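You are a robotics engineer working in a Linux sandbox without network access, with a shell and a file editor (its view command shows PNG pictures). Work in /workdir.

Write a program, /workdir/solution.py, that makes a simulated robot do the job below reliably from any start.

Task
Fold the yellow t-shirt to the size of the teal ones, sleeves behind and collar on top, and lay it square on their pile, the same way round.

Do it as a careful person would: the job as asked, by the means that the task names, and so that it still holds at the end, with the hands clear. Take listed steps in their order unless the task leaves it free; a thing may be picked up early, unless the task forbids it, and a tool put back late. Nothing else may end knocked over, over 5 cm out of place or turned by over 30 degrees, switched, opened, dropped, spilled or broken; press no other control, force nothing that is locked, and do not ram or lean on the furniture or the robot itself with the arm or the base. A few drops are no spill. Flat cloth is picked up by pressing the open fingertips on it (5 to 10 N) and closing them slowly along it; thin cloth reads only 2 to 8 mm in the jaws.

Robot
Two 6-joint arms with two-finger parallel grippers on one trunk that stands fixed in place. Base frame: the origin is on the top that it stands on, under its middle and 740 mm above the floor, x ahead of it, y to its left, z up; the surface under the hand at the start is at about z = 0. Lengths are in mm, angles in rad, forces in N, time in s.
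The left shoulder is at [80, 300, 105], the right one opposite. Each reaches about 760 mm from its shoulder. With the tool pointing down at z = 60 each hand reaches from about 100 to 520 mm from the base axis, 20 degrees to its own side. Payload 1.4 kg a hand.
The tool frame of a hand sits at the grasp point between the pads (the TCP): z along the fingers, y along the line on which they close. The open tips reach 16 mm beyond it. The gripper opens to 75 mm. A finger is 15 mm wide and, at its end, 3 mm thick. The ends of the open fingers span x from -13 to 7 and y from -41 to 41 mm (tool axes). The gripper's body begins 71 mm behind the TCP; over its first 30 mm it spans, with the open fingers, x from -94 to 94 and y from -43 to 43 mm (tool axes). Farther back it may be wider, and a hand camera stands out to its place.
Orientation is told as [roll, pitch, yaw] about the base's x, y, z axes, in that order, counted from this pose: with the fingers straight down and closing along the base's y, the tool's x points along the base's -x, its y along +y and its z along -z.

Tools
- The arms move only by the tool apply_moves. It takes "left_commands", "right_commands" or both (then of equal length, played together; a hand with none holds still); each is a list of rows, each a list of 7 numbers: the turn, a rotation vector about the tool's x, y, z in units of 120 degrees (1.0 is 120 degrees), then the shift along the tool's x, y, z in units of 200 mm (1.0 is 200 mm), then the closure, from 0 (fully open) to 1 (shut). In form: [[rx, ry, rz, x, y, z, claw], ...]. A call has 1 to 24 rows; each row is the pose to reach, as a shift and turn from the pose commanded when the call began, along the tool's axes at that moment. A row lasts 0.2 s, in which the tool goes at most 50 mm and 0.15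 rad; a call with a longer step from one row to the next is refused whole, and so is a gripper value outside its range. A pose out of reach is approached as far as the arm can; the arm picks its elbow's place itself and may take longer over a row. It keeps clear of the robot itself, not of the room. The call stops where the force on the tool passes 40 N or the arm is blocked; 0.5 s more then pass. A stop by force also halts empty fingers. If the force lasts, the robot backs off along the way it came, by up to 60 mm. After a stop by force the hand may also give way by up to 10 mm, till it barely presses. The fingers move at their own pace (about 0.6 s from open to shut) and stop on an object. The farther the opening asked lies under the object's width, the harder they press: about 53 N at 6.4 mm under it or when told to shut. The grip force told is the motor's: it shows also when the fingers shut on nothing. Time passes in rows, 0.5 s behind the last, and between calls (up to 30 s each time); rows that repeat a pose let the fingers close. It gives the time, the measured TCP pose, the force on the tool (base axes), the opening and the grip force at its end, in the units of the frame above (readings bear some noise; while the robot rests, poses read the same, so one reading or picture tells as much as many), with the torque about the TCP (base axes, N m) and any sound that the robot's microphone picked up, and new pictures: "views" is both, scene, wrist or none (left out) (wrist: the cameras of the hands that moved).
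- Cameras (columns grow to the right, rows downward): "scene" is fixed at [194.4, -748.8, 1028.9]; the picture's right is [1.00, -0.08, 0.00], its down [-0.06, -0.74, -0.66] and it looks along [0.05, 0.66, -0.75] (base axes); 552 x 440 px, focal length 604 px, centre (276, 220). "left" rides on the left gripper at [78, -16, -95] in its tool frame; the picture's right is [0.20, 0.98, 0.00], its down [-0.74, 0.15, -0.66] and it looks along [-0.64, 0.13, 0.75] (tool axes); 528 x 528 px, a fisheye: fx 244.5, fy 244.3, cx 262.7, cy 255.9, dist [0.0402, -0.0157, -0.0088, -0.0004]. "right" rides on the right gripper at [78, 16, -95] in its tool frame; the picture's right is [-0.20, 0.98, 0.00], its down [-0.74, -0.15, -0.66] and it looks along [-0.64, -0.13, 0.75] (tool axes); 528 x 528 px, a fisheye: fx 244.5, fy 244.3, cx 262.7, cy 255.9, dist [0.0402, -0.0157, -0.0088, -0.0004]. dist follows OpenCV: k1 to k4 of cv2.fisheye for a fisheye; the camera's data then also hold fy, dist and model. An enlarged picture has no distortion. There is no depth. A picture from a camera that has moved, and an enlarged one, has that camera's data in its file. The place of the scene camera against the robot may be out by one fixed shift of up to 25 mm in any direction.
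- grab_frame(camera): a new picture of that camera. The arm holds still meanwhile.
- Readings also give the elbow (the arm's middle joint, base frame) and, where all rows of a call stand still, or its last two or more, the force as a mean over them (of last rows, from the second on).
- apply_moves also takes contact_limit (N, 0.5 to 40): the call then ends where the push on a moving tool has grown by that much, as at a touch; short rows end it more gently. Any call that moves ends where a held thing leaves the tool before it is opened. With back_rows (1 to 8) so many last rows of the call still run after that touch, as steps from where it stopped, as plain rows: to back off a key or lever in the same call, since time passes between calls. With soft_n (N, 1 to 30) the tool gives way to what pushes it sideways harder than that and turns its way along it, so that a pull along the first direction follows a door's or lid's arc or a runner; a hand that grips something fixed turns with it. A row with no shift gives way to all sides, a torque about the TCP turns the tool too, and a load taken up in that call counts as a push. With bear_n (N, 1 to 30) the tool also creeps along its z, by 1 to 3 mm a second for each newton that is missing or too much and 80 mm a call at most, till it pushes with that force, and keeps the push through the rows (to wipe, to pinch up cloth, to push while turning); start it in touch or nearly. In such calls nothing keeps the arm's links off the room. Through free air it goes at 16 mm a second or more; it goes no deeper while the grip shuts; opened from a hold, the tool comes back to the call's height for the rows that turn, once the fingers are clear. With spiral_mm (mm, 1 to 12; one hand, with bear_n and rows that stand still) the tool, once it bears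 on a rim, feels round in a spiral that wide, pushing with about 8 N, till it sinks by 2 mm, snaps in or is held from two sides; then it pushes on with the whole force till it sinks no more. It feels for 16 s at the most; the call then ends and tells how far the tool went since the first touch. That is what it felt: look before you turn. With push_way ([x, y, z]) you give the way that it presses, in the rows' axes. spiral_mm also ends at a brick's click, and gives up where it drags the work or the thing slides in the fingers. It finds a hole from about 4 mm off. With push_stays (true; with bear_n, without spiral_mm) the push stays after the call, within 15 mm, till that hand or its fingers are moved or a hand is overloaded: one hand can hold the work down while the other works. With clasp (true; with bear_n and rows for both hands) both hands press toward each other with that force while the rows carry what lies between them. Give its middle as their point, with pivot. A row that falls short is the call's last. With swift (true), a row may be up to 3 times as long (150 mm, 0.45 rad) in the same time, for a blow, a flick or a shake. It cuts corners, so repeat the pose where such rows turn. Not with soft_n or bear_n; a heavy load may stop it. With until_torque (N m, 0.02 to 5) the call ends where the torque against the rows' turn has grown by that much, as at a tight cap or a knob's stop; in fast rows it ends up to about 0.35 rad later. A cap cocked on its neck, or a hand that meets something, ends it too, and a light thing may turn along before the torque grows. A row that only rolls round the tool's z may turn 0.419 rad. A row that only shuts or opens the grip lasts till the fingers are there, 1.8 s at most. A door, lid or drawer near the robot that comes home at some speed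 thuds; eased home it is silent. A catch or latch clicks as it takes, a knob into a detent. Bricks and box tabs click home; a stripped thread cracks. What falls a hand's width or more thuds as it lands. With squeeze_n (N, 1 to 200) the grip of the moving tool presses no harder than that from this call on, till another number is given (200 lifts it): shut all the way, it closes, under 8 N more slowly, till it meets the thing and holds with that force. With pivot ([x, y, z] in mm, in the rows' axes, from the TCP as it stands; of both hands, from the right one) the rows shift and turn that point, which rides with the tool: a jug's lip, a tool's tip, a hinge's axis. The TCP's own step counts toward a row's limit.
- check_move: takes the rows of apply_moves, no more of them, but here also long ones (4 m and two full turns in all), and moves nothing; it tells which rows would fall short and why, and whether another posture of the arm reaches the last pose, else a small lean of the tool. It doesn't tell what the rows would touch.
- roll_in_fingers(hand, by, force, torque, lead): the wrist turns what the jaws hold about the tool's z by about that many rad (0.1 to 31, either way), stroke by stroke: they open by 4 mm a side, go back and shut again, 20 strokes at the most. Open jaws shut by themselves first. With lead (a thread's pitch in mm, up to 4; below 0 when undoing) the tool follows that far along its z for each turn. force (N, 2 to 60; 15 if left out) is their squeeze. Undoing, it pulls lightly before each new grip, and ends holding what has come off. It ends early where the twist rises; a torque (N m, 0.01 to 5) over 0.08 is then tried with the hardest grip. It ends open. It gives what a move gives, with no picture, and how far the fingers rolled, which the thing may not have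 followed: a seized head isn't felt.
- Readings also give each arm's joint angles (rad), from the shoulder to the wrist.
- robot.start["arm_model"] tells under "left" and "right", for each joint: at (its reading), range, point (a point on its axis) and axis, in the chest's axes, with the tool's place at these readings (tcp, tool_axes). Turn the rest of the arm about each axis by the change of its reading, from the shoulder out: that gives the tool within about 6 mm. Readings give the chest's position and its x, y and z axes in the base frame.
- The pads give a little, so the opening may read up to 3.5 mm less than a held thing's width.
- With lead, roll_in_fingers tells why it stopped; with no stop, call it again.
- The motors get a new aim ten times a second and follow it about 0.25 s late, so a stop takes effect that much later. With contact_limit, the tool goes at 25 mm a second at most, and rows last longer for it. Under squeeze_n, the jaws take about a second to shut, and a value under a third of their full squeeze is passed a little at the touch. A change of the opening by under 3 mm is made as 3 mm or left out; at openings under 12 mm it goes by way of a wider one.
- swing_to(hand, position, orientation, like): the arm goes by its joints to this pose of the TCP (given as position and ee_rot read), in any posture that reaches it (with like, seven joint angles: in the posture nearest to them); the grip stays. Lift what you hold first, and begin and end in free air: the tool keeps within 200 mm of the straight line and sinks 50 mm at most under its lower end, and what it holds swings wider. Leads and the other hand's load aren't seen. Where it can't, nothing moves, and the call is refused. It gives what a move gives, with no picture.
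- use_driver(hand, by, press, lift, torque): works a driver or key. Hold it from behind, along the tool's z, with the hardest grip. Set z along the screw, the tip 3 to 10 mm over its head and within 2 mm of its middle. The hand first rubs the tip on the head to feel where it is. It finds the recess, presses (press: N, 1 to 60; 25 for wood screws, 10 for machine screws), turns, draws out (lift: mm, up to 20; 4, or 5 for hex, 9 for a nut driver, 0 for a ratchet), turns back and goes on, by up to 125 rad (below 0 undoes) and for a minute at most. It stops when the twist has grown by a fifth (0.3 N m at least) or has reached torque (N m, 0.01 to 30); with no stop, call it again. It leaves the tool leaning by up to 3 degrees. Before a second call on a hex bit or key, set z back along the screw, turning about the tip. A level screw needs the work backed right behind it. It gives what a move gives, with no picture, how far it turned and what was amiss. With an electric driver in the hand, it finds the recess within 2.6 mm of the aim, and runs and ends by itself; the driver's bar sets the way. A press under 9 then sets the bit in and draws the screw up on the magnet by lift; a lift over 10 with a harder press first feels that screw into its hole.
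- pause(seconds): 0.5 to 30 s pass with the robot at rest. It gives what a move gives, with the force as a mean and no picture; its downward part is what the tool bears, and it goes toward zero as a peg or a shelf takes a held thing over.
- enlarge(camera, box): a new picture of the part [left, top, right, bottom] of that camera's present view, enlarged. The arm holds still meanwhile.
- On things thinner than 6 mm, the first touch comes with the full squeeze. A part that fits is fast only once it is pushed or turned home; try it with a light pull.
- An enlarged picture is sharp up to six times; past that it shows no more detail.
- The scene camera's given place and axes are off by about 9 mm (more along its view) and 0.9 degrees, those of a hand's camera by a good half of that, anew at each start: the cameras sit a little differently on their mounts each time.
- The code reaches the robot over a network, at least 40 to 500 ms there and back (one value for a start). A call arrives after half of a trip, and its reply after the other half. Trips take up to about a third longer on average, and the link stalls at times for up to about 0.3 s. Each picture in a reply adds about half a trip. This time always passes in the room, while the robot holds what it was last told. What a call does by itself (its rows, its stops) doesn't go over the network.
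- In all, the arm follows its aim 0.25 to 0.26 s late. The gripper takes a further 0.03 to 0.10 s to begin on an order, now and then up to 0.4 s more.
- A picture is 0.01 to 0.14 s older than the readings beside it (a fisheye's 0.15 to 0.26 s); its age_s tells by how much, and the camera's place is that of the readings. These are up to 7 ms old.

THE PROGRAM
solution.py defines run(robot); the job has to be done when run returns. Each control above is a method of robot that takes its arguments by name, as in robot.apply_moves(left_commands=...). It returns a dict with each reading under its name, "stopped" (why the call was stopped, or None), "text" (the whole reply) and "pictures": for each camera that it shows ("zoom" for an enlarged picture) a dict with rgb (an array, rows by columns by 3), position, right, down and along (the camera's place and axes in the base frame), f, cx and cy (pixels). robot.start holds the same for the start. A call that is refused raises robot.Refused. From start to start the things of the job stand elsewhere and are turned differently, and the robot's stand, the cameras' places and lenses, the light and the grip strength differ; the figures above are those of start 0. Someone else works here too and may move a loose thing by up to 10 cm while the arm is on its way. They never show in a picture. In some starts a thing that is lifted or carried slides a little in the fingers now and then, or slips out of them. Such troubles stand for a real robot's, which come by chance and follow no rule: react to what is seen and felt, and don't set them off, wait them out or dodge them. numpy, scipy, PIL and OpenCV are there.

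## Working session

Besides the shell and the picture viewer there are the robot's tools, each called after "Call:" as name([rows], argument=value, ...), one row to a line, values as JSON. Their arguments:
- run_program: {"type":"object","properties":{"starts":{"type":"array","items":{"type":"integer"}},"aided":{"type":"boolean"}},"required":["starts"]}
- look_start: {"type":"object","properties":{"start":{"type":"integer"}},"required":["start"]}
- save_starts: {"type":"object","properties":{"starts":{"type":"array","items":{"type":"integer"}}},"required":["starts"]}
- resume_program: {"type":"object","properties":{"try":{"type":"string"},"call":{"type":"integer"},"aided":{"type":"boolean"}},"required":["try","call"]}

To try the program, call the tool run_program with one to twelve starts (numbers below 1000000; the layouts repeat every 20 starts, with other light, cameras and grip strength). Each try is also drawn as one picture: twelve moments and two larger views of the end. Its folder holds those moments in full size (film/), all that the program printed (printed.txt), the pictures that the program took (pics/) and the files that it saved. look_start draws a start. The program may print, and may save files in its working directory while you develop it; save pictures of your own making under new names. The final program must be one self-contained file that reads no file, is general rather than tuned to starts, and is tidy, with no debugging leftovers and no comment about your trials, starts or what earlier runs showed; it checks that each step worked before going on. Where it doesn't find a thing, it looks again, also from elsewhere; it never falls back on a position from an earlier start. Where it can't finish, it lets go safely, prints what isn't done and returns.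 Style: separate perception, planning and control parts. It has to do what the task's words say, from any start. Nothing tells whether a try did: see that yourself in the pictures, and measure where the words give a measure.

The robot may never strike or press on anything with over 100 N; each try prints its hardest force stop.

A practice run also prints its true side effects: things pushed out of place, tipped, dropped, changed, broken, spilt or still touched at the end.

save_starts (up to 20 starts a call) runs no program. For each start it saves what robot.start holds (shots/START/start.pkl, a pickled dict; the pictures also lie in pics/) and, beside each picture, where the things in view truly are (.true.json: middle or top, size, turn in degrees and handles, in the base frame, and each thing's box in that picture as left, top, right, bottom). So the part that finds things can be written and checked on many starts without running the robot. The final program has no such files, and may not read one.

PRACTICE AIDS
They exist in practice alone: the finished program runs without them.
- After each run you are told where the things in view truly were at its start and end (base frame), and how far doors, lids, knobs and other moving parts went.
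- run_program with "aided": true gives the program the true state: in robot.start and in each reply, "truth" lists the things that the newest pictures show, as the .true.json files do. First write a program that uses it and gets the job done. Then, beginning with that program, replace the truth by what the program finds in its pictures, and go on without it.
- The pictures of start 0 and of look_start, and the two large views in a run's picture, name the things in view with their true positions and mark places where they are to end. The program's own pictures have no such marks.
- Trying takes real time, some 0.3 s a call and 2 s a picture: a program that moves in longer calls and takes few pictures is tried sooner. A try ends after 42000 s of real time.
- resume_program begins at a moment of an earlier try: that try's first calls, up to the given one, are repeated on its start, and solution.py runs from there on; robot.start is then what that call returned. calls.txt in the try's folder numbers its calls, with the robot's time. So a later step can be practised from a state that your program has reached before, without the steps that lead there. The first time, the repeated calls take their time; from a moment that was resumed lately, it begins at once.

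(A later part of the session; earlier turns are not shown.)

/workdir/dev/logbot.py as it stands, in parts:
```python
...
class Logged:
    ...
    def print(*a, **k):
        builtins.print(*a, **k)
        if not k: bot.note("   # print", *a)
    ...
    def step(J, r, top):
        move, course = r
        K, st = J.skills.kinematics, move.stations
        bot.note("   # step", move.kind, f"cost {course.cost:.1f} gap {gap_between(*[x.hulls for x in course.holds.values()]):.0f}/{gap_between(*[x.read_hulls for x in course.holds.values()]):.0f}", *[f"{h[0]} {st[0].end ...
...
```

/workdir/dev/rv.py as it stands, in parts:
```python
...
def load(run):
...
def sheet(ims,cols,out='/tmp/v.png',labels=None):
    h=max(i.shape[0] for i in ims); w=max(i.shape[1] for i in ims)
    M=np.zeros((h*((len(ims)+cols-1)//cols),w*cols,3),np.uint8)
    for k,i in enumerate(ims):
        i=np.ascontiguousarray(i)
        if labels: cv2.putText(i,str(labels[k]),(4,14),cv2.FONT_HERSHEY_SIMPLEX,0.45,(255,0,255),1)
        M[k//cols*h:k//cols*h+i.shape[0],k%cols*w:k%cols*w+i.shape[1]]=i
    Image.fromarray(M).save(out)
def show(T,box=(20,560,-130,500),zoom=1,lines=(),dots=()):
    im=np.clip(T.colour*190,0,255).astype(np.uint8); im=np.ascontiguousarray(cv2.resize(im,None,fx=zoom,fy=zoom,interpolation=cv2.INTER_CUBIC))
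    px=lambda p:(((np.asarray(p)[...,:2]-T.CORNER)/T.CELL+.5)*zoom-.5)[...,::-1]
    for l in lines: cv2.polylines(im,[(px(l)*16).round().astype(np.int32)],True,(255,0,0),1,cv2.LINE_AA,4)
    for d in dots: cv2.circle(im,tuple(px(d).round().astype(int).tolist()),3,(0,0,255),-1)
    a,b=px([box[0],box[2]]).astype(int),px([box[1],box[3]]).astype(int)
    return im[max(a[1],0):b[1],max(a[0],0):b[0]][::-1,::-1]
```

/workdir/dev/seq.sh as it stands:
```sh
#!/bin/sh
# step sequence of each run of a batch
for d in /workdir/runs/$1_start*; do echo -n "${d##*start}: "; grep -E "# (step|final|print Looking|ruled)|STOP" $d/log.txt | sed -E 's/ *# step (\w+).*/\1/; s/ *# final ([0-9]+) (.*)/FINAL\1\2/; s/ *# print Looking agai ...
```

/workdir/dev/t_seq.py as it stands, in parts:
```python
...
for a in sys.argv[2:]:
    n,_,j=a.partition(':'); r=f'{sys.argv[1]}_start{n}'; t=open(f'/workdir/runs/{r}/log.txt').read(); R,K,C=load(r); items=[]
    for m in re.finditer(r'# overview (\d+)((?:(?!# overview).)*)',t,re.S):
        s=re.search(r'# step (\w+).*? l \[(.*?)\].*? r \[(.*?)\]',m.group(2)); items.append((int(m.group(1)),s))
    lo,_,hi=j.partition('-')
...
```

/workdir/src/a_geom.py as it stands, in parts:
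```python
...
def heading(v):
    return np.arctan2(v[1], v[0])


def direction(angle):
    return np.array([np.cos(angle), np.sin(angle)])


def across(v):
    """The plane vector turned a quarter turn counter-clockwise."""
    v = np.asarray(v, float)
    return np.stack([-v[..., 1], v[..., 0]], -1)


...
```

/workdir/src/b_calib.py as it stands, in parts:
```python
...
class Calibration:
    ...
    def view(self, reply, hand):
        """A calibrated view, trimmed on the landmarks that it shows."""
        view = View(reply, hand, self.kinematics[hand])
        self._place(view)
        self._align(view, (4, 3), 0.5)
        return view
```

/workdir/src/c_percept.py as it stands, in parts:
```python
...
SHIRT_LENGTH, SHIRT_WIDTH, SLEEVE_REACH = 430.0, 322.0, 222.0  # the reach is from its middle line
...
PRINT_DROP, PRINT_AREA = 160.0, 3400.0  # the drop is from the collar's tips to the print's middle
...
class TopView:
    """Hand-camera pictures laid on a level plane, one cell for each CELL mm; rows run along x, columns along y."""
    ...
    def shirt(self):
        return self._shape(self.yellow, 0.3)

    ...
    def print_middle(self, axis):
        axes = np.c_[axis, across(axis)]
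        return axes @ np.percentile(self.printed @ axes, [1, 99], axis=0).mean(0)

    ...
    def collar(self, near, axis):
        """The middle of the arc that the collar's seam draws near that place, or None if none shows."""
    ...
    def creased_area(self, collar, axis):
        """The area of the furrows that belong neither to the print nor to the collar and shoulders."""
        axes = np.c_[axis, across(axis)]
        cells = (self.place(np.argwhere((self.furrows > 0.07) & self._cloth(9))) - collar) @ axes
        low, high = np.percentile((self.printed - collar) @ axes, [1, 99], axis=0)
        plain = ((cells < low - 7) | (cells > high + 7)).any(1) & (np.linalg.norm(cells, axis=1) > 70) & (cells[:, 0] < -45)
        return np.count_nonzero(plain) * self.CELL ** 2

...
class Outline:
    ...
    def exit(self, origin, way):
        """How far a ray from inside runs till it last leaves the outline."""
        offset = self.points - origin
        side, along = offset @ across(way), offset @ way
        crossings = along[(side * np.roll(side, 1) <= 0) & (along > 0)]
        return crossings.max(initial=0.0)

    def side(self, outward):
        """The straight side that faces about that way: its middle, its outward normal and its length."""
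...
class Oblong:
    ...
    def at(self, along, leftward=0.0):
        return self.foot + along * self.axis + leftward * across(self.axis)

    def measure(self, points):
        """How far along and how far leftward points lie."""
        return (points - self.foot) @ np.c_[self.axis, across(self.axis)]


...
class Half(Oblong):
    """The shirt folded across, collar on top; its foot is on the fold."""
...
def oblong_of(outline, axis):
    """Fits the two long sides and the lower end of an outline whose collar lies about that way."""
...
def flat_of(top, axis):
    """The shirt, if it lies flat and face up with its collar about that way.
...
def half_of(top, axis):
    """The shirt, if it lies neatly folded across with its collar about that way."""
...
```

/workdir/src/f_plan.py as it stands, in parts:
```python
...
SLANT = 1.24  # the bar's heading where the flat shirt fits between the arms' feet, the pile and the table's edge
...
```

```bash
cd /workdir/dev; cat > t_half.py <<'EOF'
# measures of every half and what came of it
from rv import *
import re
from t_fin import packet
def rows(d):
    r=d.split('/')[-1]; t=open(d+'/log.txt').read(); out=[]; last=None; ev=list(re.finditer(r'# (step|overview|print Looking|final) (\w+)(.*)',t)); R=None
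    for i,m in enumerate(ev):
        if m.group(1)=='overview':
            if last=='halve':
                if R is None: R,K,C=load(r)
                k=int(m.group(2)); T=TopView([C.view(R[max(j for j in R if j<=k)],h) for h in HANDS],3.); axis=direction(SLANT-math.pi/2)
                middle,outward,width=T.shirt.side(-axis); h=Half(middle,-outward,0,width,0)
                if T.print_share<0.3: out.append(f'{r[-2:]}:{k} noprint'); last=None; continue
                along,left=h.measure(T.print_middle(h.axis))
                c=T.collar(h.at(along+PRINT_DROP-8,left),h.axis)
                hems=[T.shirt.exit(h.at(0,s*0.3*SHIRT_WIDTH),h.axis) for s in(1,-1)]
                P=h.measure(T.shirt.points)
                nxt=[e for e in ev[i+1:i+4] if e.group(1)=='final']
                s=f'{r[-2:]}:{k:3d} foot {h.foot.round()} hd {heading(h.axis):.2f} w {width:.0f} len {along+PRINT_DROP:.0f} lf {left:.0f} hems {np.round(hems)} col {None if c is None else h.measure(c).round()} cr {0 if c is None else T.creased_area(c,h.axis):.0f} pr {T.print_share:.2f} A {T.shirt.area/1e3:.0f} reach {P[:,1].max():.0f} {P[:,1].min():.0f} ok {half_of(T,axis) is not None}'
                if nxt and ev[i+1].group(2)=='stack': s+=' -> '+nxt[0].group(3)[:40]
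                out.append(s)
            last=None
        else: last=m.group(2)
    return out
if __name__=='__main__':
    from multiprocessing import Pool
    ds=[d for a in sys.argv[1:] for d in sorted(glob.glob(f'/workdir/runs/{a}_start*'))]
    with Pool(2) as P:
        for o in P.imap(rows,ds): print('\n'.join(o))
EOF
python3 t_half.py 014 015
```

```text
48: 38 foot [238. 221.] hd -0.30 w 320 len 211 lf 1 hems [222. 221.] col [203.  -5.] cr 1051 pr 1.11 A 82 reach 236 -203 ok True ->  []
48: 90 foot [234. 224.] hd -0.34 w 320 len 214 lf 0 hems [217. 215.] col [202.   4.] cr 848 pr 1.09 A 80 reach 210 -238 ok True ->  []
49: 38 foot [224. 226.] hd -0.35 w 310 len 212 lf 3 hems [223. 218.] col [201.  -2.] cr 684 pr 1.08 A 76 reach 189 -198 ok True ->  []
49: 93 foot [227. 228.] hd -0.37 w 310 len 218 lf 0 hems [209. 206.] col [208.  -1.] cr 621 pr 1.04 A 78 reach 200 -246 ok True ->  []
50: 38 foot [234. 220.] hd -0.33 w 316 len 205 lf 1 hems [226. 230.] col [197.  -4.] cr 850 pr 1.14 A 82 reach 235 -199 ok True ->  []
51: 38 foot [235. 223.] hd -0.35 w 320 len 214 lf 0 hems [219. 218.] col [207.  -1.] cr 983 pr 1.11 A 81 reach 241 -197 ok True ->  []
51: 89 foot [229. 225.] hd -0.37 w 316 len 212 lf 1 hems [217. 209.] col [201.   4.] cr 1048 pr 1.09 A 80 reach 235 -238 ok True ->  []
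52: 38 foot [234. 220.] hd -0.34 w 318 len 214 lf 2 hems [219. 218.] col [207.   0.] cr 981 pr 1.07 A 80 reach 244 -192 ok True ->  []
53: 48 foot [232. 223.] hd -0.33 w 308 len 218 lf 1 hems [211. 212.] col [210.  -5.] cr 603 pr 0.99 A 80 reach 226 -249 ok True ->  []
53:113 foot [221. 222.] hd -0.32 w 314 len 212 lf -1 hems [217. 209.] col [204.   1.] cr 911 pr 0.95 A 81 reach 239 -242 ok True ->  []
54: 38 foot [230. 224.] hd -0.36 w 322 len 214 lf 2 hems [219. 216.] col [206.  -2.] cr 668 pr 0.99 A 78 reach 233 -193 ok True ->  []
55: 48 foot [231. 220.] hd -0.36 w 314 len 213 lf 1 hems [213. 211.] col [205.  -3.] cr 1130 pr 1.08 A 82 reach 233 -248 ok True ->  []
56: 38 foot [239. 225.] hd -0.29 w 316 len 211 lf -2 hems [217. 217.] col [202.  -5.] cr 1426 pr 1.11 A 77 reach 208 -200 ok True ->  []
56: 89 foot [236. 223.] hd -0.30 w 312 len 215 lf -2 hems [212. 216.] col [205.  -3.] cr 1280 pr 1.07 A 82 reach 230 -243 ok True ->  []
57: 71 foot [235. 219.] hd -0.30 w 318 len 211 lf 1 hems [221. 221.] col [203.  -1.] cr 929 pr 1.12 A 80 reach 244 -196 ok True ->  []
58: 38 foot [235. 220.] hd -0.30 w 320 len 209 lf 3 hems [224. 219.] col [200.   2.] cr 432 pr 1.03 A 81 reach 233 -203 ok True ->  []
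58: 89 foot [229. 224.] hd -0.36 w 306 len 212 lf -4 hems [210. 216.] col [201. -20.] cr 520 pr 1.03 A 76 reach 233 -193 ok True ->  []
59: 47 foot [233. 221.] hd -0.30 w 314 len 216 lf 3 hems [210. 215.] col [208.  -4.] cr 927 pr 1.03 A 81 reach 234 -245 ok True ->  []
60: 40 foot [232. 223.] hd -0.36 w 318 len 216 lf 3 hems [221. 217.] col [206.   1.] cr 1064 pr 1.04 A 79 reach 243 -191 ok True ->  []
60: 96 foot [228. 225.] hd -0.39 w 312 len 214 lf 2 hems [217. 206.] col [205.   4.] cr 1015 pr 0.98 A 80 reach 245 -226 ok True ->  []
61: 49 foot [232. 220.] hd -0.32 w 318 len 217 lf -0 hems [208. 213.] col [210.  -4.] cr 1253 pr 1.12 A 80 reach 234 -218 ok True ->  []
61:110 foot [231. 224.] hd -0.33 w 300 len 215 lf -9 hems [212. 216.] col [205. -24.] cr 628 pr 1.14 A 76 reach 218 -202 ok True ->  []
62: 40 foot [239. 218.] hd -0.29 w 316 len 211 lf 3 hems [222. 222.] col [204.   1.] cr 954 pr 1.12 A 79 reach 215 -196 ok True ->  []
62:109 foot [237. 219.] hd -0.31 w 318 len 213 lf -0 hems [218. 217.] col [205.  -0.] cr 940 pr 1.12 A 82 reach 221 -244 ok True ->  []
63: 48 foot [233. 220.] hd -0.33 w 314 len 212 lf 5 hems [216. 219.] col [205.   3.] cr 472 pr 1.10 A 80 reach 249 -189 ok True ->  []
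63:112 foot [234. 222.] hd -0.28 w 312 len 219 lf -2 hems [211. 216.] col [209.  -4.] cr 997 pr 1.02 A 82 reach 234 -243 ok True ->  []
64: 49 foot [238. 218.] hd -0.31 w 316 len 214 lf 4 hems [213. 218.] col [206.  -3.] cr 785 pr 1.13 A 78 reach 242 -194 ok True ->  []
64:104 foot [237. 222.] hd -0.36 w 322 len 214 lf 2 hems [216. 216.] col [203.   3.] cr 1017 pr 1.12 A 81 reach 249 -197 ok True ->  []
65: 40 foot [228. 226.] hd -0.38 w 318 len 215 lf 1 hems [218. 210.] col [208.  -1.] cr 1026 pr 1.10 A 79 reach 247 -190 ok True ->  []
65: 98 foot [233. 227.] hd -0.32 w 302 len 213 lf -6 hems [213. 213.] col [202. -14.] cr 774 pr 1.04 A 82 reach 234 -241 ok True ->  []
66:132 foot [225. 227.] hd -0.34 w 316 len 216 lf -1 hems [211. 215.] col [208.  -7.] cr 551 pr 0.92 A 79 reach 246 -202 ok True ->  []
67: 77 foot [236. 221.] hd -0.31 w 320 len 214 lf 1 hems [219. 219.] col [206.  -6.] cr 418 pr 1.03 A 80 reach 247 -188 ok True ->  []
68: 65 foot [234. 206.] hd -0.31 w 282 len 218 lf 34 hems [206. 202.] col None cr 0 pr 1.01 A 68 reach 200 -179 ok False
68: 91 foot [238. 222.] hd -0.31 w 314 len 213 lf -4 hems [223. 223.] col [205.  -4.] cr 965 pr 1.09 A 78 reach 221 -194 ok True ->  []
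69:110 foot [237. 220.] hd -0.29 w 312 len 206 lf -6 hems [225. 232.] col [198. -14.] cr 821 pr 1.15 A 79 reach 203 -194 ok True ->  ["its edges are off the pile's"]
70: 71 foot [250. 237.] hd -0.27 w 252 len 201 lf -22 hems [230. 231.] col [187. -15.] cr 529 pr 1.05 A 76 reach 189 -194 ok True ->  ["its edges are off the pile's", "its s
70:126 foot [233. 222.] hd -0.29 w 292 len 210 lf -31 hems [229. 223.] col [197. -22.] cr 1404 pr 1.05 A 73 reach 189 -164 ok True ->  ['its front does not lie on top of the 
71: 40 foot [227. 224.] hd -0.39 w 314 len 216 lf 3 hems [216. 208.] col [208.   3.] cr 619 pr 0.94 A 78 reach 245 -189 ok True
71: 93 foot [229. 225.] hd -0.35 w 318 len 213 lf 1 hems [218. 214.] col [203.  -6.] cr 335 pr 0.95 A 77 reach 220 -201 ok True ->  []
```

```bash
cd /workdir/dev; cat > t_pair.py <<'EOF'
# flat before and half after: python3 t_pair.py 015:70:71 ...
from rv import *
import re
ims=[];L=[]; z=float(os.environ.get('Z',.8))
for a in sys.argv[1:]:
    b,n,k=a.split(':'); r=f'{b}_start{n}'; R,K,C=load(r); t=open(f'/workdir/runs/{r}/log.txt').read()
    ov=[int(x) for x in re.findall(r'# overview (\d+)',t)]; i=ov.index(int(k))
    seg=t[t.index(f'# overview {ov[i-1]} '):t.index(f'# overview {k} ')]
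    s=re.search(r'# step (\w+).*? l \[(.*?)\].*? r \[(.*?)\]',seg)
    print(a,re.search(r'# step.*',seg).group(0)); print('\n'.join(l for l in seg.split('\n') if '# at' in l and ' w ' in l and float(l.split()[-1])<15 and float(l.split()[-1])>0.5))
    for kk in ov[i-1:i+1]:
        T=TopView([C.view(R[max(j for j in R if j<=kk)],h) for h in HANDS],3.)
        im=show(T,(60,570,-170,530),dots=[np.array(list(map(float,s.group(q).split()))) for q in (2,3)] if kk==ov[i-1] else [])
        ims.append(cv2.resize(np.ascontiguousarray(im),None,fx=z,fy=z,interpolation=cv2.INTER_AREA)); L.append(f'{n}:{kk}')
sheet(ims,4,labels=L)
EOF
python3 t_pair.py 015:70:71 015:70:126 015:69:110 015:61:110 014:58:89 015:65:98 014:50:38 015:60:40
```

```text
015:70:71 # step halve cost 0.1 gap 56/51 l [418. 316.] swerve 0.00 r [341.  41.] swerve -0.00
   # at l tip [417. 317.   2.] err [ 6. -3. 13.] w 2.3 r tip [343.  41.   4.] err [ 4. -1. 20.] w 2.6
   # at l tip [550. 295. 248.] err [-3.  1. -2.] w 2.1 r tip [545.   7. 246.] err [-2.  2. -4.] w 2.3
   # at l tip [293. 351.  10.] err [ 1. -1.  1.] w 2.1 r tip [199.  82.   6.] err [ 0. -0. -3.] w 2.3
015:70:126 # step halve cost 0.1 gap 55/47 l [401. 331.] swerve 0.00 r [326.  58.] swerve 0.00
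   # at l tip [401. 331.   2.] err [ 7. -3. 12.] w 2.9 r tip [328.  58.   4.] err [ 3. -0. 21.] w 3.1
   # at l tip [550. 294. 245.] err [-3.  1. -5.] w 2.9 r tip [544.   9. 243.] err [-2.  2. -7.] w 2.9
   # at l tip [290. 349.  11.] err [-1. -2.  2.] w 2.9 r tip [202.  80.   9.] err [ 3. -3.  0.] w 2.9
015:69:110 # step halve cost 0.2 gap 71/72 l [417. 305.] swerve -0.00 r [311.  24.] swerve -0.30
   # at l tip [418. 305.   1.] err [ 6. -4. 13.] w 2.6 r tip [311.  25.   3.] err [-0.  2. 18.] w 2.9
   # at l tip [550. 304. 248.] err [-2.  2. -2.] w 2.6 r tip [544.  -1. 252.] err [-3.  1.  2.] w 2.6
   # at l tip [296. 358.  10.] err [ 2. -1.  1.] w 2.6 r tip [199.  74.   9.] err [ 2. -2. -0.] w 2.4
015:61:110 # step halve cost 0.1 gap 60/53 l [383. 326.] swerve -0.00 r [299.  48.] swerve -0.00
   # at l tip [383. 326.   1.] err [ 6. -3. 12.] w 3.2 r tip [302.  49.   3.] err [ 6.  3. 20.] w 3.0
   # at l tip [550. 297. 249.] err [-3.  0. -1.] w 3.0 r tip [544.   7. 248.] err [-3.  4. -2.] w 2.9
   # at l tip [295. 354.   9.] err [3. 0. 0.] w 3.0 r tip [201.  80.  10.] err [ 3. -0.  1.] w 2.9
014:58:89 # step halve cost 0.1 gap 64/63 l [384. 314.] swerve 0.00 r [280.  38.] swerve 0.00
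   # at l tip [385. 314.   1.] err [ 6. -3. 11.] w 4.2 r tip [282.  38.   4.] err [ 3.  0. 19.] w 2.9
   # at l tip [551. 300. 251.] err [-2.  1.  0.] w 2.2 r tip [546.   3. 243.] err [-1.  2. -8.] w 2.9
   # at l tip [296. 355.  10.] err [ 3. -1.  1.] w 2.2 r tip [203.  77.  12.] err [ 5. -1.  2.] w 2.6
015:65:98 # step halve cost 0.2 gap 73/62 l [397. 332.] swerve -0.00 r [315.  41.] swerve 0.30
   # at l tip [399. 332.   1.] err [ 8. -3. 13.] w 2.3 r tip [318.  43.   4.] err [ 6.  2. 20.] w 2.9
   # at l tip [552. 304. 250.] err [-1.  2.  0.] w 2.2 r tip [546.  -1. 246.] err [-2.  2. -4.] w 2.9
   # at l tip [295. 358.   9.] err [ 1. -2. -0.] w 2.2 r tip [201.  73.  10.] err [ 5. -1.  1.] w 2.9
014:50:38 # step halve cost 0.1 gap 73/64 l [400. 304.] swerve -0.00 r [280.  24.] swerve 0.00
   # at l tip [400. 305.   1.] err [ 5. -3. 11.] w 2.9 r tip [281.  24.   3.] err [ 2.  1. 17.] w 3.2
   # at l tip [552. 305. 246.] err [-1.  0. -5.] w 2.9 r tip [542.  -3. 245.] err [-5.  1. -5.] w 3.2
   # at l tip [298. 359.  11.] err [ 3. -2.  2.] w 2.7 r tip [200.  73.  12.] err [ 5. -0.  3.] w 3.2
015:60:40 # step halve cost 0.2 gap 69/70 l [400. 316.] swerve 0.00 r [300.  29.] swerve 0.30
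   # at l tip [399. 316.   0.] err [ 5. -4. 11.] w 2.5 r tip [300.  30.   1.] err [ 4.  2. 17.] w 3.1
   # at l tip [551. 304. 246.] err [-2. -0. -4.] w 2.5 r tip [541.  -3. 250.] err [-5.  1.  0.] w 3.1
   # at l tip [297. 361.   9.] err [ 3. -0.  0.] w 2.4 r tip [200.  74.  10.] err [4. 0. 1.] w 3.0
```

View /tmp/v.png

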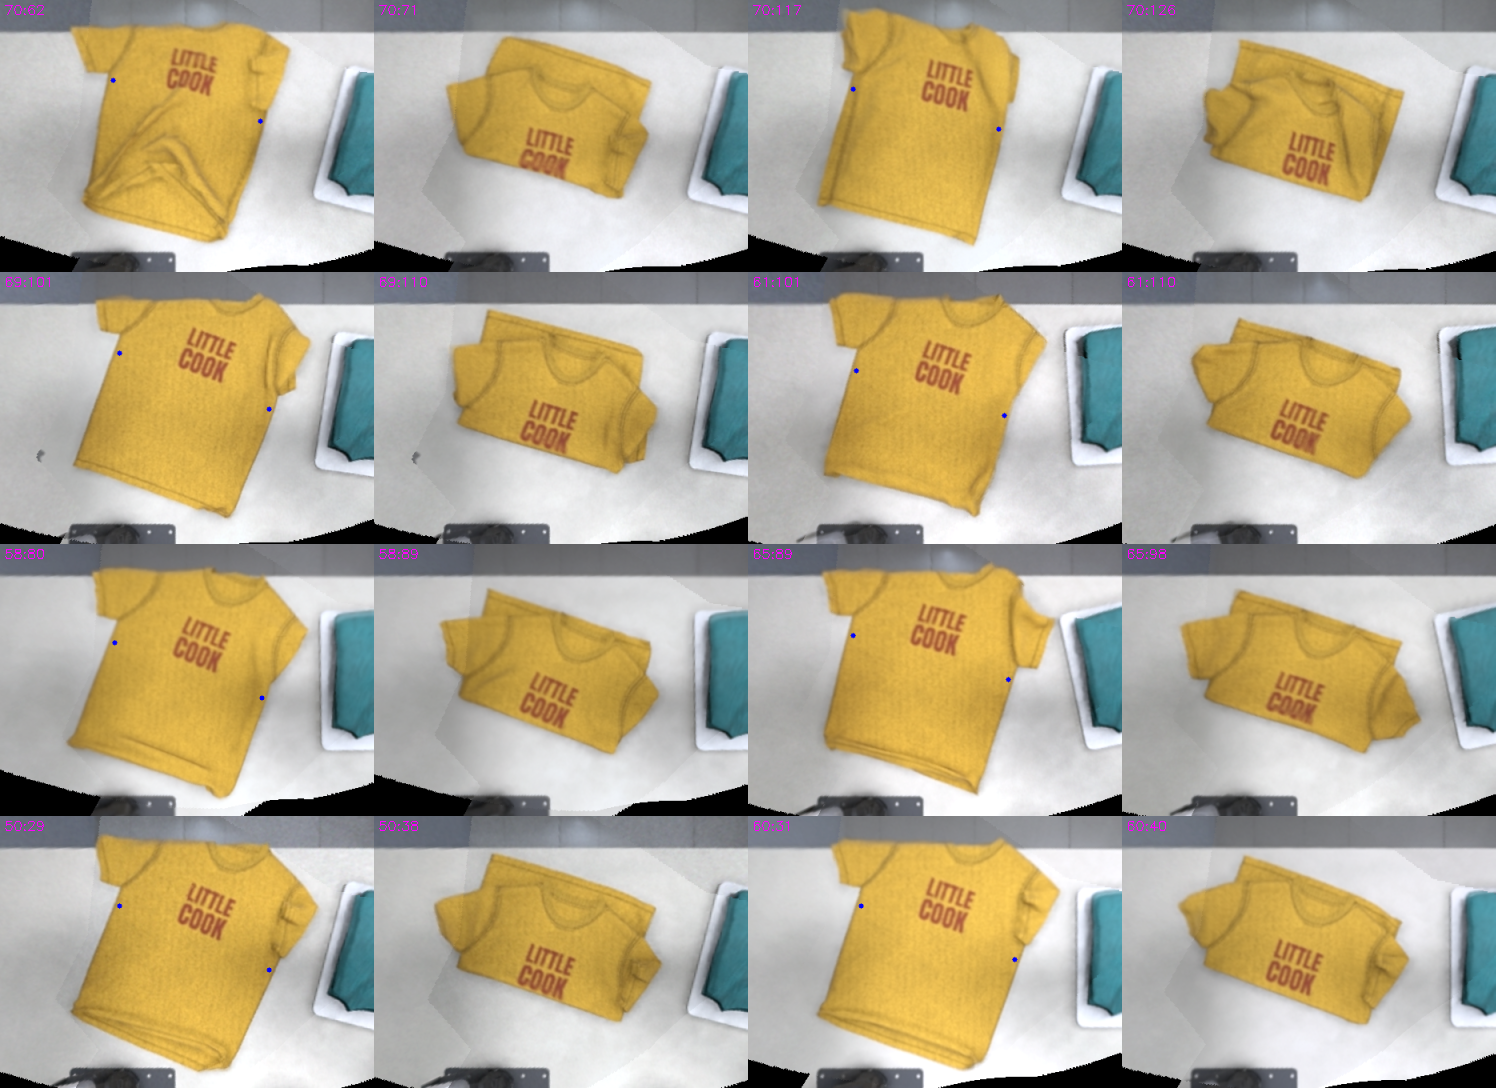

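```bash
cd /workdir/dev; cat > t_flat.py <<'EOF'
# measures of every flat and what came of it
from rv import *
import re
def rows(d):
    r=d.split('/')[-1]; t=open(d+'/log.txt').read(); out=[]; last=None; ev=list(re.finditer(r'# (step|overview|print Looking|final) (\w+)(.*)',t)); R=None
    for i,m in enumerate(ev):
        if m.group(1)=='overview':
            if last=='flatten':
                if R is None: R,K,C=load(r)
                k=int(m.group(2)); T=TopView([C.view(R[max(j for j in R if j<=k)],h) for h in HANDS],3.); axis=direction(SLANT-math.pi/2)
                if T.print_share<0.5: last=None; continue
                o=oblong_of(T.shirt,axis); axis=o.axis; pm=T.print_middle(axis); foot=pm+(PRINT_DROP-SHIRT_LENGTH)*axis
                lr=[[T.shirt.exit(foot+f*SHIRT_LENGTH*axis,s*across(axis)) for s in(1,-1)] for f in(.25,.45)]
                P=(T.printed-pm)@np.c_[axis,across(axis)]
                best=min(np.arange(-.3,.3,.01),key=lambda a:np.prod(np.ptp(np.percentile(P@np.c_[direction(a),across(direction(a))],[1,99],axis=0),axis=0)))
                s=f'{r[-2:]}:{k:3d} A {T.shirt.area/1e3:.0f} hd {heading(axis):.2f} pr-ang {best:5.2f} lr {np.round(lr).ravel()} curl {(o.foot-foot)@axis:3.0f} ok {flat_of(T,axis) is not None}'
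                if ev[i+1:] and ev[i+1].group(2)=='halve' and ev[i+2].group(1)=='overview':
                    k=int(ev[i+2].group(2)); T=TopView([C.view(R[max(j for j in R if j<=k)],h) for h in HANDS],3.); axis=direction(SLANT-math.pi/2)
                    middle,outward,width=T.shirt.side(-axis); h=Half(middle,-outward,0,width,0)
                    if T.print_share>.3:
                        along,left=h.measure(T.print_middle(h.axis)); hems=[T.shirt.exit(h.at(0,s*0.3*SHIRT_WIDTH),h.axis) for s in(1,-1)]
                        s+=f' -> w {width:.0f} len {along+PRINT_DROP:.0f} lf {left:.0f} hems {np.round(hems)}'
                out.append(s)
            last=None
        else: last=m.group(2)
    return out
if __name__=='__main__':
    from multiprocessing import Pool
    ds=[d for a in sys.argv[1:] for d in sorted(glob.glob(f'/workdir/runs/{a}_start*'))]
    with Pool(2) as P:
        for o in P.imap(rows,ds): print('\n'.join(o))
EOF
python3 t_flat.py 013 014 015
```

```text
36: 29 A 135 hd -0.31 pr-ang  0.02 lr [157. 162. 158. 163.] curl  -9 ok True -> w 314 len 213 lf -4 hems [226. 219.]
37: 38 A 132 hd -0.28 pr-ang  0.01 lr [157. 163. 158. 165.] curl  14 ok True -> w 316 len 213 lf 3 hems [214. 215.]
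38: 29 A 130 hd -0.35 pr-ang  0.03 lr [156. 162. 159. 163.] curl  18 ok True -> w 314 len 212 lf 2 hems [224. 220.]
39: 38 A 131 hd -0.27 pr-ang  0.03 lr [155. 159. 158. 162.] curl   5 ok True -> w 316 len 213 lf 4 hems [213. 215.]
40: 29 A 134 hd -0.26 pr-ang  0.02 lr [158. 160. 159. 160.] curl -14 ok True -> w 318 len 212 lf 1 hems [224. 222.]
41: 38 A 131 hd -0.34 pr-ang  0.04 lr [159. 159. 159. 160.] curl   3 ok True -> w 320 len 215 lf 3 hems [214. 217.]
42: 29 A 128 hd -0.32 pr-ang  0.03 lr [157. 161. 158. 163.] curl  20 ok True -> w 318 len 211 lf 5 hems [216. 220.]
43: 37 A 130 hd -0.33 pr-ang  0.03 lr [157. 159. 159. 160.] curl   1 ok True -> w 312 len 215 lf 3 hems [213. 213.]
44: 38 A 133 hd -0.29 pr-ang  0.01 lr [157. 161. 158. 160.] curl   4 ok True -> w 310 len 213 lf 0 hems [213. 214.]
45: 29 A 132 hd -0.32 pr-ang  0.00 lr [159. 162. 160. 162.] curl -12 ok True -> w 322 len 214 lf 1 hems [221. 221.]
46: 29 A 132 hd -0.30 pr-ang  0.03 lr [155. 163. 156. 163.] curl -10 ok True -> w 310 len 215 lf -2 hems [215. 221.]
47: 29 A 133 hd -0.27 pr-ang  0.01 lr [157. 162. 158. 163.] curl -10 ok True -> w 314 len 214 lf -0 hems [221. 219.]
48: 29 A 133 hd -0.26 pr-ang  0.02 lr [156. 162. 158. 164.] curl  -9 ok True -> w 320 len 211 lf 1 hems [222. 221.]
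48: 81 A 131 hd -0.24 pr-ang  0.04 lr [151. 163. 154. 164.] curl  10 ok True -> w 320 len 214 lf 0 hems [217. 215.]
49: 29 A 133 hd -0.28 pr-ang  0.02 lr [155. 162. 157. 163.] curl -11 ok True -> w 310 len 212 lf 3 hems [223. 218.]
49: 84 A 131 hd -0.26 pr-ang  0.01 lr [152. 161. 154. 163.] curl   4 ok True -> w 310 len 218 lf 0 hems [209. 206.]multiprocessing.pool.RemoteTraceback: 
"""
Traceback (most recent call last):
  File "/workdir/dev/t_flat.py", line 17, in rows
    if ev[i+1:] and ev[i+1].group(2)=='halve' and ev[i+2].group(1)=='overview':
                                                  ~~^^^^^
IndexError: list index out of range
"""

The above exception was the direct cause of the following exception:

Traceback (most recent call last):
  File "/workdir/dev/t_flat.py", line 31, in <module>
    for o in P.imap(rows,ds): print('\n'.join(o))
             ~~~~~~^^^^^^^^^
IndexError: list index out of range
```

```bash
cd /workdir/dev; sed -i "s/if ev\[i+1:\] and ev/if ev[i+2:] and ev/" t_flat.py; python3 t_flat.py 014 015 | tail -n +5
```

```text
50: 29 A 135 hd -0.40 pr-ang  0.01 lr [159. 159. 160. 161.] curl -10 ok True -> w 316 len 205 lf 1 hems [226. 230.]
50: 88 A 114 hd -0.25 pr-ang  0.08 lr [138. 154. 137. 152.] curl  39 ok False
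50:129 A 130 hd -0.40 pr-ang  0.02 lr [157. 161. 160. 163.] curl  17 ok True
51: 29 A 129 hd -0.36 pr-ang  0.03 lr [158. 161. 159. 163.] curl  23 ok True -> w 320 len 214 lf 0 hems [219. 218.]
51: 80 A 131 hd -0.25 pr-ang  0.03 lr [158. 161. 159. 163.] curl   6 ok True -> w 316 len 212 lf 1 hems [217. 209.]
52: 29 A 133 hd -0.33 pr-ang  0.02 lr [158. 160. 160. 161.] curl -10 ok True -> w 318 len 214 lf 2 hems [219. 218.]
52: 93 A 101 hd -0.25 pr-ang -0.11 lr [104. 155.  95. 152.] curl   1 ok False
53: 39 A 128 hd -0.36 pr-ang  0.00 lr [155. 161. 154. 159.] curl  -2 ok True -> w 308 len 218 lf 1 hems [211. 212.]
53:104 A 128 hd -0.34 pr-ang  0.02 lr [161. 155. 162. 158.] curl   9 ok True -> w 314 len 212 lf -1 hems [217. 209.]
54: 29 A 129 hd -0.39 pr-ang  0.02 lr [156. 160. 158. 163.] curl  19 ok True -> w 322 len 214 lf 2 hems [219. 216.]
55: 39 A 131 hd -0.31 pr-ang  0.02 lr [157. 161. 159. 163.] curl  24 ok True -> w 314 len 213 lf 1 hems [213. 211.]
56: 29 A 132 hd -0.35 pr-ang  0.03 lr [158. 163. 159. 165.] curl  20 ok True -> w 316 len 211 lf -2 hems [217. 217.]
56: 81 A 132 hd -0.29 pr-ang  0.05 lr [156. 165. 158. 165.] curl  25 ok True -> w 312 len 215 lf -2 hems [212. 216.]
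57: 63 A 129 hd -0.31 pr-ang  0.01 lr [154. 158. 157. 162.] curl  -0 ok True -> w 318 len 211 lf 1 hems [221. 221.]
58: 29 A 135 hd -0.37 pr-ang  0.01 lr [157. 162. 159. 164.] curl  -9 ok True -> w 320 len 209 lf 3 hems [224. 219.]
58: 80 A 126 hd -0.36 pr-ang -0.01 lr [162. 151. 161. 150.] curl  17 ok True -> w 306 len 212 lf -4 hems [210. 216.]
59: 38 A 132 hd -0.35 pr-ang  0.01 lr [155. 162. 157. 162.] curl  10 ok True -> w 314 len 216 lf 3 hems [210. 215.]
60: 31 A 133 hd -0.33 pr-ang  0.01 lr [157. 162. 158. 163.] curl -11 ok True -> w 318 len 216 lf 3 hems [221. 217.]
60: 87 A 136 hd -0.24 pr-ang  0.02 lr [156. 160. 159. 162.] curl  18 ok True -> w 312 len 214 lf 2 hems [217. 206.]
61: 40 A 129 hd -0.32 pr-ang  0.01 lr [162. 159. 161. 161.] curl   7 ok True -> w 318 len 217 lf -0 hems [208. 213.]
61:101 A 120 hd -0.29 pr-ang -0.04 lr [159. 148. 160. 146.] curl  26 ok True -> w 300 len 215 lf -9 hems [212. 216.]
62: 31 A 138 hd -0.36 pr-ang  0.04 lr [157. 164. 159. 166.] curl  -9 ok True -> w 316 len 211 lf 3 hems [222. 222.]
62:100 A 131 hd -0.36 pr-ang  0.04 lr [160. 158. 161. 159.] curl   0 ok True -> w 318 len 213 lf -0 hems [218. 217.]
63: 39 A 134 hd -0.34 pr-ang  0.02 lr [155. 163. 156. 164.] curl  13 ok True -> w 314 len 212 lf 5 hems [216. 219.]
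63:103 A 134 hd -0.33 pr-ang  0.03 lr [155. 159. 158. 159.] curl   2 ok True -> w 312 len 219 lf -2 hems [211. 216.]
64: 40 A 130 hd -0.31 pr-ang  0.02 lr [155. 163. 157. 163.] curl   8 ok True -> w 316 len 214 lf 4 hems [213. 218.]
64: 95 A 131 hd -0.29 pr-ang  0.02 lr [158. 161. 161. 162.] curl   5 ok True -> w 322 len 214 lf 2 hems [216. 216.]
65: 31 A 133 hd -0.28 pr-ang  0.01 lr [156. 162. 158. 162.] curl -11 ok True -> w 318 len 215 lf 1 hems [218. 210.]
65: 89 A 126 hd -0.28 pr-ang -0.01 lr [154. 157. 157. 161.] curl   3 ok True -> w 302 len 213 lf -6 hems [213. 213.]
66: 96 A 119 hd -0.43 pr-ang -0.19 lr [112. 218. 139. 225.] curl  97 ok False
66:123 A 134 hd -0.24 pr-ang  0.01 lr [155. 161. 157. 162.] curl  -9 ok True -> w 316 len 216 lf -1 hems [211. 215.]
67: 68 A 133 hd -0.30 pr-ang  0.01 lr [157. 160. 160. 161.] curl  -7 ok True -> w 320 len 214 lf 1 hems [219. 219.]
68: 56 A 117 hd -0.23 pr-ang  0.05 lr [122. 176. 123. 178.] curl  25 ok True -> w 282 len 218 lf 34 hems [206. 202.]
68: 82 A 131 hd -0.27 pr-ang  0.03 lr [157. 162. 157. 162.] curl -11 ok True -> w 314 len 213 lf -4 hems [223. 223.]
69:101 A 123 hd -0.36 pr-ang  0.00 lr [161. 153. 162. 154.] curl  -6 ok True -> w 312 len 206 lf -6 hems [225. 232.]
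70: 31 A 134 hd -0.38 pr-ang  0.03 lr [156. 160. 158. 163.] curl -10 ok True
70: 62 A 119 hd -0.27 pr-ang  0.10 lr [137. 154. 145. 156.] curl -30 ok True -> w 252 len 201 lf -22 hems [230. 231.]
70:117 A 116 hd -0.27 pr-ang  0.03 lr [180. 123. 177. 122.] curl  -2 ok True -> w 292 len 210 lf -31 hems [229. 223.]
71: 31 A 133 hd -0.27 pr-ang  0.03 lr [157. 162. 158. 162.] curl -10 ok True -> w 314 len 216 lf 3 hems [216. 208.]
71: 84 A 129 hd -0.33 pr-ang  0.00 lr [158. 160. 159. 162.] curl  17 ok True -> w 318 len 213 lf 1 hems [218. 214.]
```

```bash
cd /workdir/dev; ls ../runs | cut -c1-3 | uniq -c; for b in 012 013 014 015; do ./seq.sh $b | cut -c1-200; done
```

```text
      1 003
      1 004
      6 005
     12 006
      8 007
     12 008
     12 009
     12 010
     12 011
     10 012
     12 013
     12 014
     12 015
0: 
1: 
2: 
3: 
4: 
5: 
6: 
7: 
8: 
9: 
36: sp fl ha X ST FINAL49[] 

37: sp tu fl ha ST FINAL56[] 

38: sp fl ha ST FINAL48["its edges are off the pile's", "its size is not the pile's", 'a part of it sticks out', 'its collar is out of place'] 

39: sp tu fl ha X ST FINAL59[] 

40: sp fl ha ST FINAL48[] 

41: sp tu fl ha X ST FINAL59[] 

42: sp fl ha X ST FINAL50[] 

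43: sp tu fl ha X ST FINAL58[] 

44: sp tu fl ha ST FINAL57[] 

45: sp fl ha ST FINAL48[] 

46: sp fl ha XX ST FINAL52[] 

47: sp fl ha ST FINAL48[] 

48: sp fl ha ST FINAL48[] unfold sp tu fl ha X ST FINAL102[] 

49: sp fl ha X ST FINAL50[] unfold sp tu fl ha ST FINAL103[] 

50: sp fl ha ST FINAL48[] unfold sp fl tu fl XX sp sp fl ha 

51: sp fl ha ST FINAL48[] unfold sp tu fl ha ST FINAL99[] 

52: sp fl ha ST FINAL48[] unfold sp !(a hand fell short of its aim) sp sp fl sp sp !(the right hand lost the clot) sp 

53: sp tu fl ha X ST FINAL60[] unfold sp STOP76(stopped in row 7 (right hand): the force on the to) !(stopped in row 7 (right hand) fl tu fl ha ST FINAL123[] 

54: sp fl ha ST FINAL48[] unfold sp !(a hand fell short of its aim) 

55: sp tu fl ha X ST FINAL60[] unfold sp STOP74(stopped in row 4 (right hand): the held thing left) !(stopped in row 4 (right hand) 

56: sp fl ha ST FINAL48[] unfold sp tu fl ha ST FINAL99[] 

57: sp tu tu fl tu fl ha ST FINAL81[] 

58: sp fl ha ST FINAL48[] unfold sp tu fl ha ST FINAL99[] 

59: sp tu fl ha XX ST FINAL61[] unfold sp tu !(the right hand lost the clot) X sp sp sp fl tu 

60: sp fl ha ST FINAL50[] unfold sp tu fl ha ST FINAL106[] 

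61: sp tu fl ha XX ST FINAL63[] unfold sp tu fl ha XX ST FINAL124[] 

62: sp fl ha ST FINAL50[] unfold sp fl tu fl !(the right hand caught no clo) fl ha ST FINAL119[] 

63: sp tu fl ha XX ST FINAL62[] unfold !(the right hand lost the clot) sp tu fl ha XX ST FINAL126[] 

64: sp tu fl ha ST FINAL59[] unfold sp tu fl ha XX ST FINAL118[] 

65: sp fl ha X ST FINAL52[] unfold sp tu fl ha XX ST FINAL112[] 

66: drag sp !(the shirt has been moved) sp !(the shirt has been moved) sp X sp tu sp fl sp fl sp sp fl ha ST FINAL142[] 

67: drag sp sp sp sp fl ha XX ST FINAL91[] 

68: sp !(the left hand lost the cloth) sp tu fl ha sp fl ha XX ST FINAL105[] 

69: sp fl !(the right hand lost the clot) sp sp sp sp fl tu fl ha ST FINAL120["its edges are off the pile's"] 

70: sp fl ha !(the left hand lost the cloth) sp fl ha ST FINAL81["its edges are off the pile's", "its size is not the pile's", 'its collar is out of place'] unfold sp tu fl ha ST FINAL136['its front d

71: sp fl ha ST !(the right hand lost the clot) sp sp fl ha ST FINAL103[] 
grep: /workdir/runs/012_start0/log.txt: No such file or directory
grep: /workdir/runs/012_start1/log.txt: No such file or directory
grep: /workdir/runs/012_start2/log.txt: No such file or directory
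grep: /workdir/runs/012_start3/log.txt: No such file or directory
grep: /workdir/runs/012_start4/log.txt: No such file or directory
grep: /workdir/runs/012_start5/log.txt: No such file or directory
grep: /workdir/runs/012_start6/log.txt: No such file or directory
grep: /workdir/runs/012_start7/log.txt: No such file or directory
grep: /workdir/runs/012_start8/log.txt: No such file or directory
grep: /workdir/runs/012_start9/log.txt: No such file or directory
```

```bash
cd /workdir; cat src/a_geom.py; cat dev/build.py; cat dev/f7.py
```

```text
"""Folds a crumpled t-shirt with two arms and lays it on a pile of folded ones.

Lengths are in mm, angles in rad, in the robot's base frame; the table top is z = 0.
"""
import copy
import itertools
import math
from contextlib import suppress
from dataclasses import dataclass, replace
from functools import cached_property

import cv2
import numpy as np
from scipy.ndimage import gaussian_filter1d, map_coordinates, minimum_filter1d
from scipy.optimize import least_squares
from scipy.spatial.transform import Rotation

LEFT, RIGHT = HANDS = ("left", "right")
DOWN = np.diag([-1.0, 1.0, -1.0])
UP = np.array([0.0, 0.0, 1.0])
FINGER_TIP = np.array([0.0, 0.0, 16.0])
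CAMERA_SPOT = np.array([78.0, 0.0, -95.0])
JOINTS = [0, 1, 3, 4, 5, 6]
FULL_OPENING = 75.0


class Trouble(Exception):
    """A step did not work out; the text says which."""


class OutOfReach(Trouble):
    """The arms cannot do what was planned."""


class Hopeless(Trouble):
    """Trying again would not help."""


# --------------------------------------------------------------------------------------
# Geometry
# --------------------------------------------------------------------------------------

def wrap(angle):
    return (angle + math.pi) % (2 * math.pi) - math.pi


def unit(v):
    v = np.asarray(v, float)
    return v / (np.linalg.norm(v, axis=-1, keepdims=True) + 1e-12)


def heading(v):
    return np.arctan2(v[1], v[0])


def direction(angle):
    return np.array([np.cos(angle), np.sin(angle)])


def across(v):
    """The plane vector turned a quarter turn counter-clockwise."""
    v = np.asarray(v, float)
    return np.stack([-v[..., 1], v[..., 0]], -1)


def at_height(p, z):
    return np.array([p[0], p[1], z], float)


def about(axis, angle):
    """Rotation about the coordinate axis 0, 1 or 2."""
    c, s = math.cos(angle), math.sin(angle)
    i, j = (axis + 1) % 3, (axis + 2) % 3
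    R = np.eye(3)
    R[i, i], R[i, j], R[j, i], R[j, j] = c, -s, s, c
    return R


def turned(rotvec):
    return Rotation.from_rotvec(rotvec).as_matrix()


def from_rpy(rpy):
    return Rotation.from_euler("xyz", rpy).as_matrix() @ DOWN


def to_rpy(R):
    return Rotation.from_matrix(R @ DOWN).as_euler("xyz")


def attitude(yaw, lean):
    """Tool axes: turned by yaw about the vertical, then leaned so the fingers point along the plane vector lean."""
    yaw, lean = np.asarray(yaw, float), np.asarray(lean, float)
    shape = np.broadcast_shapes(yaw.shape, lean.shape[:-1])
    yaw, lean = np.broadcast_to(yaw, shape).ravel(), np.broadcast_to(lean, shape + (2,)).reshape(-1, 2)
    zero = np.zeros_like(yaw)
    R = turned(np.c_[lean[:, 1], -lean[:, 0], zero]) @ turned(np.c_[zero, zero, yaw]) @ DOWN
    return R.reshape(shape + (3, 3))


def yaw_and_lean(R):
    lean = unit(R[:2, 2]) * math.acos(np.clip(-R[2, 2], -1, 1))
    upright = turned([-lean[1], lean[0], 0.0]) @ R @ DOWN
    return heading(upright[:2, 0]), lean


class Kinematics:
    """Closed-form model of one arm, with its measures taken from the robot's own arm model.

    As built it is the model behind the readings; amended with calibrated errors it tells where the arm truly is."""

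    JOINT_STIFFNESS = np.array([80.0, 80.0, 80.0, 10.0, 10.0, 10.0])  # N m / rad
    FLEX = np.radians([0.0, -0.18, 0.27, 0.68, 0.18, 0.72])  # unread bending for each N m of the arm's weight
    SLACK = np.radians([0.0, 0.5, -0.58, 0.64, 0.12, 0.0])  # unread play, taken up by that weight
    SHOULDER_SETBACK = 8.8

    def __init__(self, model, chest):
        points = np.array(model["point"])[JOINTS] + chest
        at = np.array(model["at"])[JOINTS]
        tool = np.array(model["tool_axes"]).T
        self.limits = np.array(model["range"])[JOINTS]
        self.side = -math.copysign(1.0, model["axis"][0][2])
        self.foot, self.tilt = at_height(points[0], 0.0), np.eye(3)
        self.shoulder_r = np.linalg.norm(points[1, :2] - points[0, :2])
        self.shoulder_z = points[1, 2]
        self.upper = np.linalg.norm(points[2] - points[1])
        fore = points[3] - points[2]
        self.fore = np.linalg.norm(fore)
        self.fore_bend = math.atan2(np.linalg.norm(fore[:2]), fore[2]) - at[1] - at[2]
        self.neck = (points[4] - points[3]) @ tool[:, 2]
        self.hand = tool.T @ (np.array(model["tcp"]) + chest - points[3] - self.neck * tool[:, 2])
        self.hand[1] = 0.0
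        self.offset = np.zeros(6)  # true joint angles less their readings
        self.nominal = copy.copy(self)

    def amend(self, errors):
        """errors: six joint offsets, the foot's shift, and its tilt about x and y."""
        self.offset = errors[:6]
        self.foot = self.nominal.foot + errors[6:9]
        self.tilt = about(0, errors[9]) @ about(1, errors[10])
        self.shoulder_r = self.nominal.shoulder_r - self.SHOULDER_SETBACK

    @property
    def base(self):
        return self.foot[:2]

    def chain(self, q):
        """Shoulder, elbow, forearm's end, wrist centre, TCP and the tool's axes."""
        turn = self.tilt @ about(2, -self.side * q[0])
        out, up = turn[:, 0], turn[:, 2]
        shoulder = self.foot + self.shoulder_z * up + self.shoulder_r * out
        elbow = shoulder + self.upper * (math.sin(q[1]) * out + math.cos(q[1]) * up)
        slope = q[1] + q[2] + self.fore_bend
        knuckle = elbow + self.fore * (math.sin(slope) * out + math.cos(slope) * up)
        frame = turn @ about(1, q[1] + q[2] + q[3] - math.pi)
        wrist = knuckle - self.neck * frame[:, 2]
        R = frame @ about(0, self.side * (q[4] - math.pi / 2)) @ about(2, self.side * q[5]) @ DOWN
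        return shoulder, elbow, knuckle, wrist, wrist + R @ self.hand, R

    def forward(self, q):
        return self.chain(q)[4:]

    def tip(self, q):
        p, R = self.forward(q)
        return p + R @ FINGER_TIP

    def sag(self, q):
        """How far the arm's own weight turns each joint without its reading showing it."""
        def energy(angles):
            _, elbow, knuckle, wrist, _, R = self.nominal.chain(angles)
            return 9.81e-3 * (0.95 * elbow + 0.45 * knuckle + 1.2 * wrist + R @ (7.0, 0.0, 56.0))[2]

        level = energy(q)
        torque = np.array([level - energy(q + 1e-4 * e) for e in np.eye(6)]) / 1e-4
        return self.FLEX * torque + self.SLACK * np.tanh(torque / 0.1)

    def true_angles(self, readings):
        return readings + self.offset + self.sag(readings)

    def aim_for(self, q):
        """The readings, within the joints' ranges, at which the arm truly has these angles."""
        return np.clip(q - self.offset - self.sag(q - self.offset), *(self.limits + (0.015, -0.015)).T)

    def inverse(self, p, R):
        """Joint angles for any array of TCP poses; the elbow stays straight where the pose is too far."""
        w = (np.asarray(p) - R @ self.hand - self.foot) @ self.tilt
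        azimuth = np.arctan2(w[..., 1], w[..., 0])
        c, s = np.cos(azimuth)[..., None], np.sin(azimuth)[..., None]
        M = self.tilt.T @ R @ DOWN
        out, side = c * M[..., 0, :] + s * M[..., 1, :], c * M[..., 1, :] - s * M[..., 0, :]
        tilt = np.arcsin(np.clip(-side[..., 2], -1, 1))
        pitch = np.arctan2(out[..., 2], M[..., 2, 2])
        pitch = np.where(pitch > 1.5, pitch - 2 * math.pi, pitch)
        roll = np.arctan2(side[..., 0], side[..., 1])
        r = np.hypot(w[..., 0], w[..., 1]) + self.neck * np.sin(pitch) - self.shoulder_r
        z = w[..., 2] + self.neck * np.cos(pitch) - self.shoulder_z
        cosine = (r * r + z * z - self.upper ** 2 - self.fore ** 2) / (2 * self.upper * self.fore)
        bend = np.arccos(np.clip(cosine, -1, 1))
        lift = np.arctan2(r, z) - np.arctan2(self.fore * np.sin(bend), self.upper + self.fore * np.cos(bend))
        elbow = bend - self.fore_bend
        return np.stack([-self.side * azimuth, lift, elbow, pitch + math.pi - lift - elbow,
                         self.side * tilt + math.pi / 2, self.side * roll], -1)

    def reach(self, tip, R):
        """Joint angles that put the fingertips there, and how far that is from being easy to reach (0: it is)."""
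        p = np.asarray(tip) - R @ FINGER_TIP
        q = self.inverse(p, R)
        low, high = self.limits[:, 0] + 0.06, self.limits[:, 1] - 0.06
        low[1], low[2], high[2] = -0.85, 0.55, 2.7
        read = q - self.offset
        strain = (np.maximum(low - read, 0) + np.maximum(read - high, 0)).sum(-1)
        stretch = np.linalg.norm(p - R @ self.hand - self.foot - self.shoulder_z * UP, axis=-1)
        strain += np.maximum(stretch - self.upper - self.fore - self.neck, 0) / 100
        camera = p + R @ CAMERA_SPOT
        strain += np.maximum(38 - camera[..., 2], 0) / 100
        return q, strain

    def give(self, q, force):
        """The joints' deflection under a force at the fingertips."""
        tip = self.tip(q)
        jacobian = np.array([self.tip(q + 1e-4 * e) - tip for e in np.eye(6)]) / 1e-4 / 1000
        return jacobian @ force / self.JOINT_STIFFNESS

    def azimuth(self, p):
        return heading((np.asarray(p)[..., :2] - self.base).T)


"""python3 build.py out files... : concatenates source parts"""
import sys,os
out=sys.argv[1]; os.chdir('/workdir')
open(out,'w').write(''.join(open(f if os.path.exists(f) else 'src/'+f).read() for f in sys.argv[2:]))
import importlib, types
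sys.path.insert(0,'/workdir/dev')
from t_st import load, stages, TopView as RealTop
R,K,C=load('009_start3'); st=stages('009_start3')
T=lambda k,hands=S.HANDS,**o:RealTop([C.view(R[k],h) for h in hands],**o)
tops={k:T(v,z=0 if k=='heap' else 3,strict=k=='heap') for k,v in st.items()}
pile=T(13,['right'],z=48); final=T(46,['right'],z=65)
S.Calibration.add_fingertips=lambda *a:None
def solve(s,*a): s.table_edge=np.array([510.,0]); return 1
S.Calibration.solve=solve; S.View=lambda *a:None; S.Calibration.view=lambda *a:None
R6,_,C6=load('009_start6'); bad=RealTop([C6.view(R6[stages('009_start6')['half']],h) for h in S.HANDS],z=3)
seq=[tops[k] for k in {66:["heap"],67:["heap"],68:["heap"],69:["heap","spread","turn"],70:["heap","spread","turn","flatten"],71:["heap","spread","turn","flatten","half"]}.get(n,[])+["heap","spread","turn","flatten","half"]*4]
class Hov: change_since=lambda *a:0
state={'hover':False}
old=S.Skills.hover
def hover(*a): state['hover']=True; return old(*a)
S.Skills.hover=hover
def TV(views,z=0,strict=False):
    if state['hover']: state['hover']=False; return Hov()
    return pile if z==48 else final if z==65 else seq.pop(0)
S.TopView=TV
if len(sys.argv)>3:
    k=int(sys.argv[3]); oldr=Fake.rep; cnt=[0]
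    def rep(s):
        r=oldr(s); cnt[0]+=1
        if cnt[0]==k: r['stopped']='test stop'
        return r
    Fake.rep=rep
```

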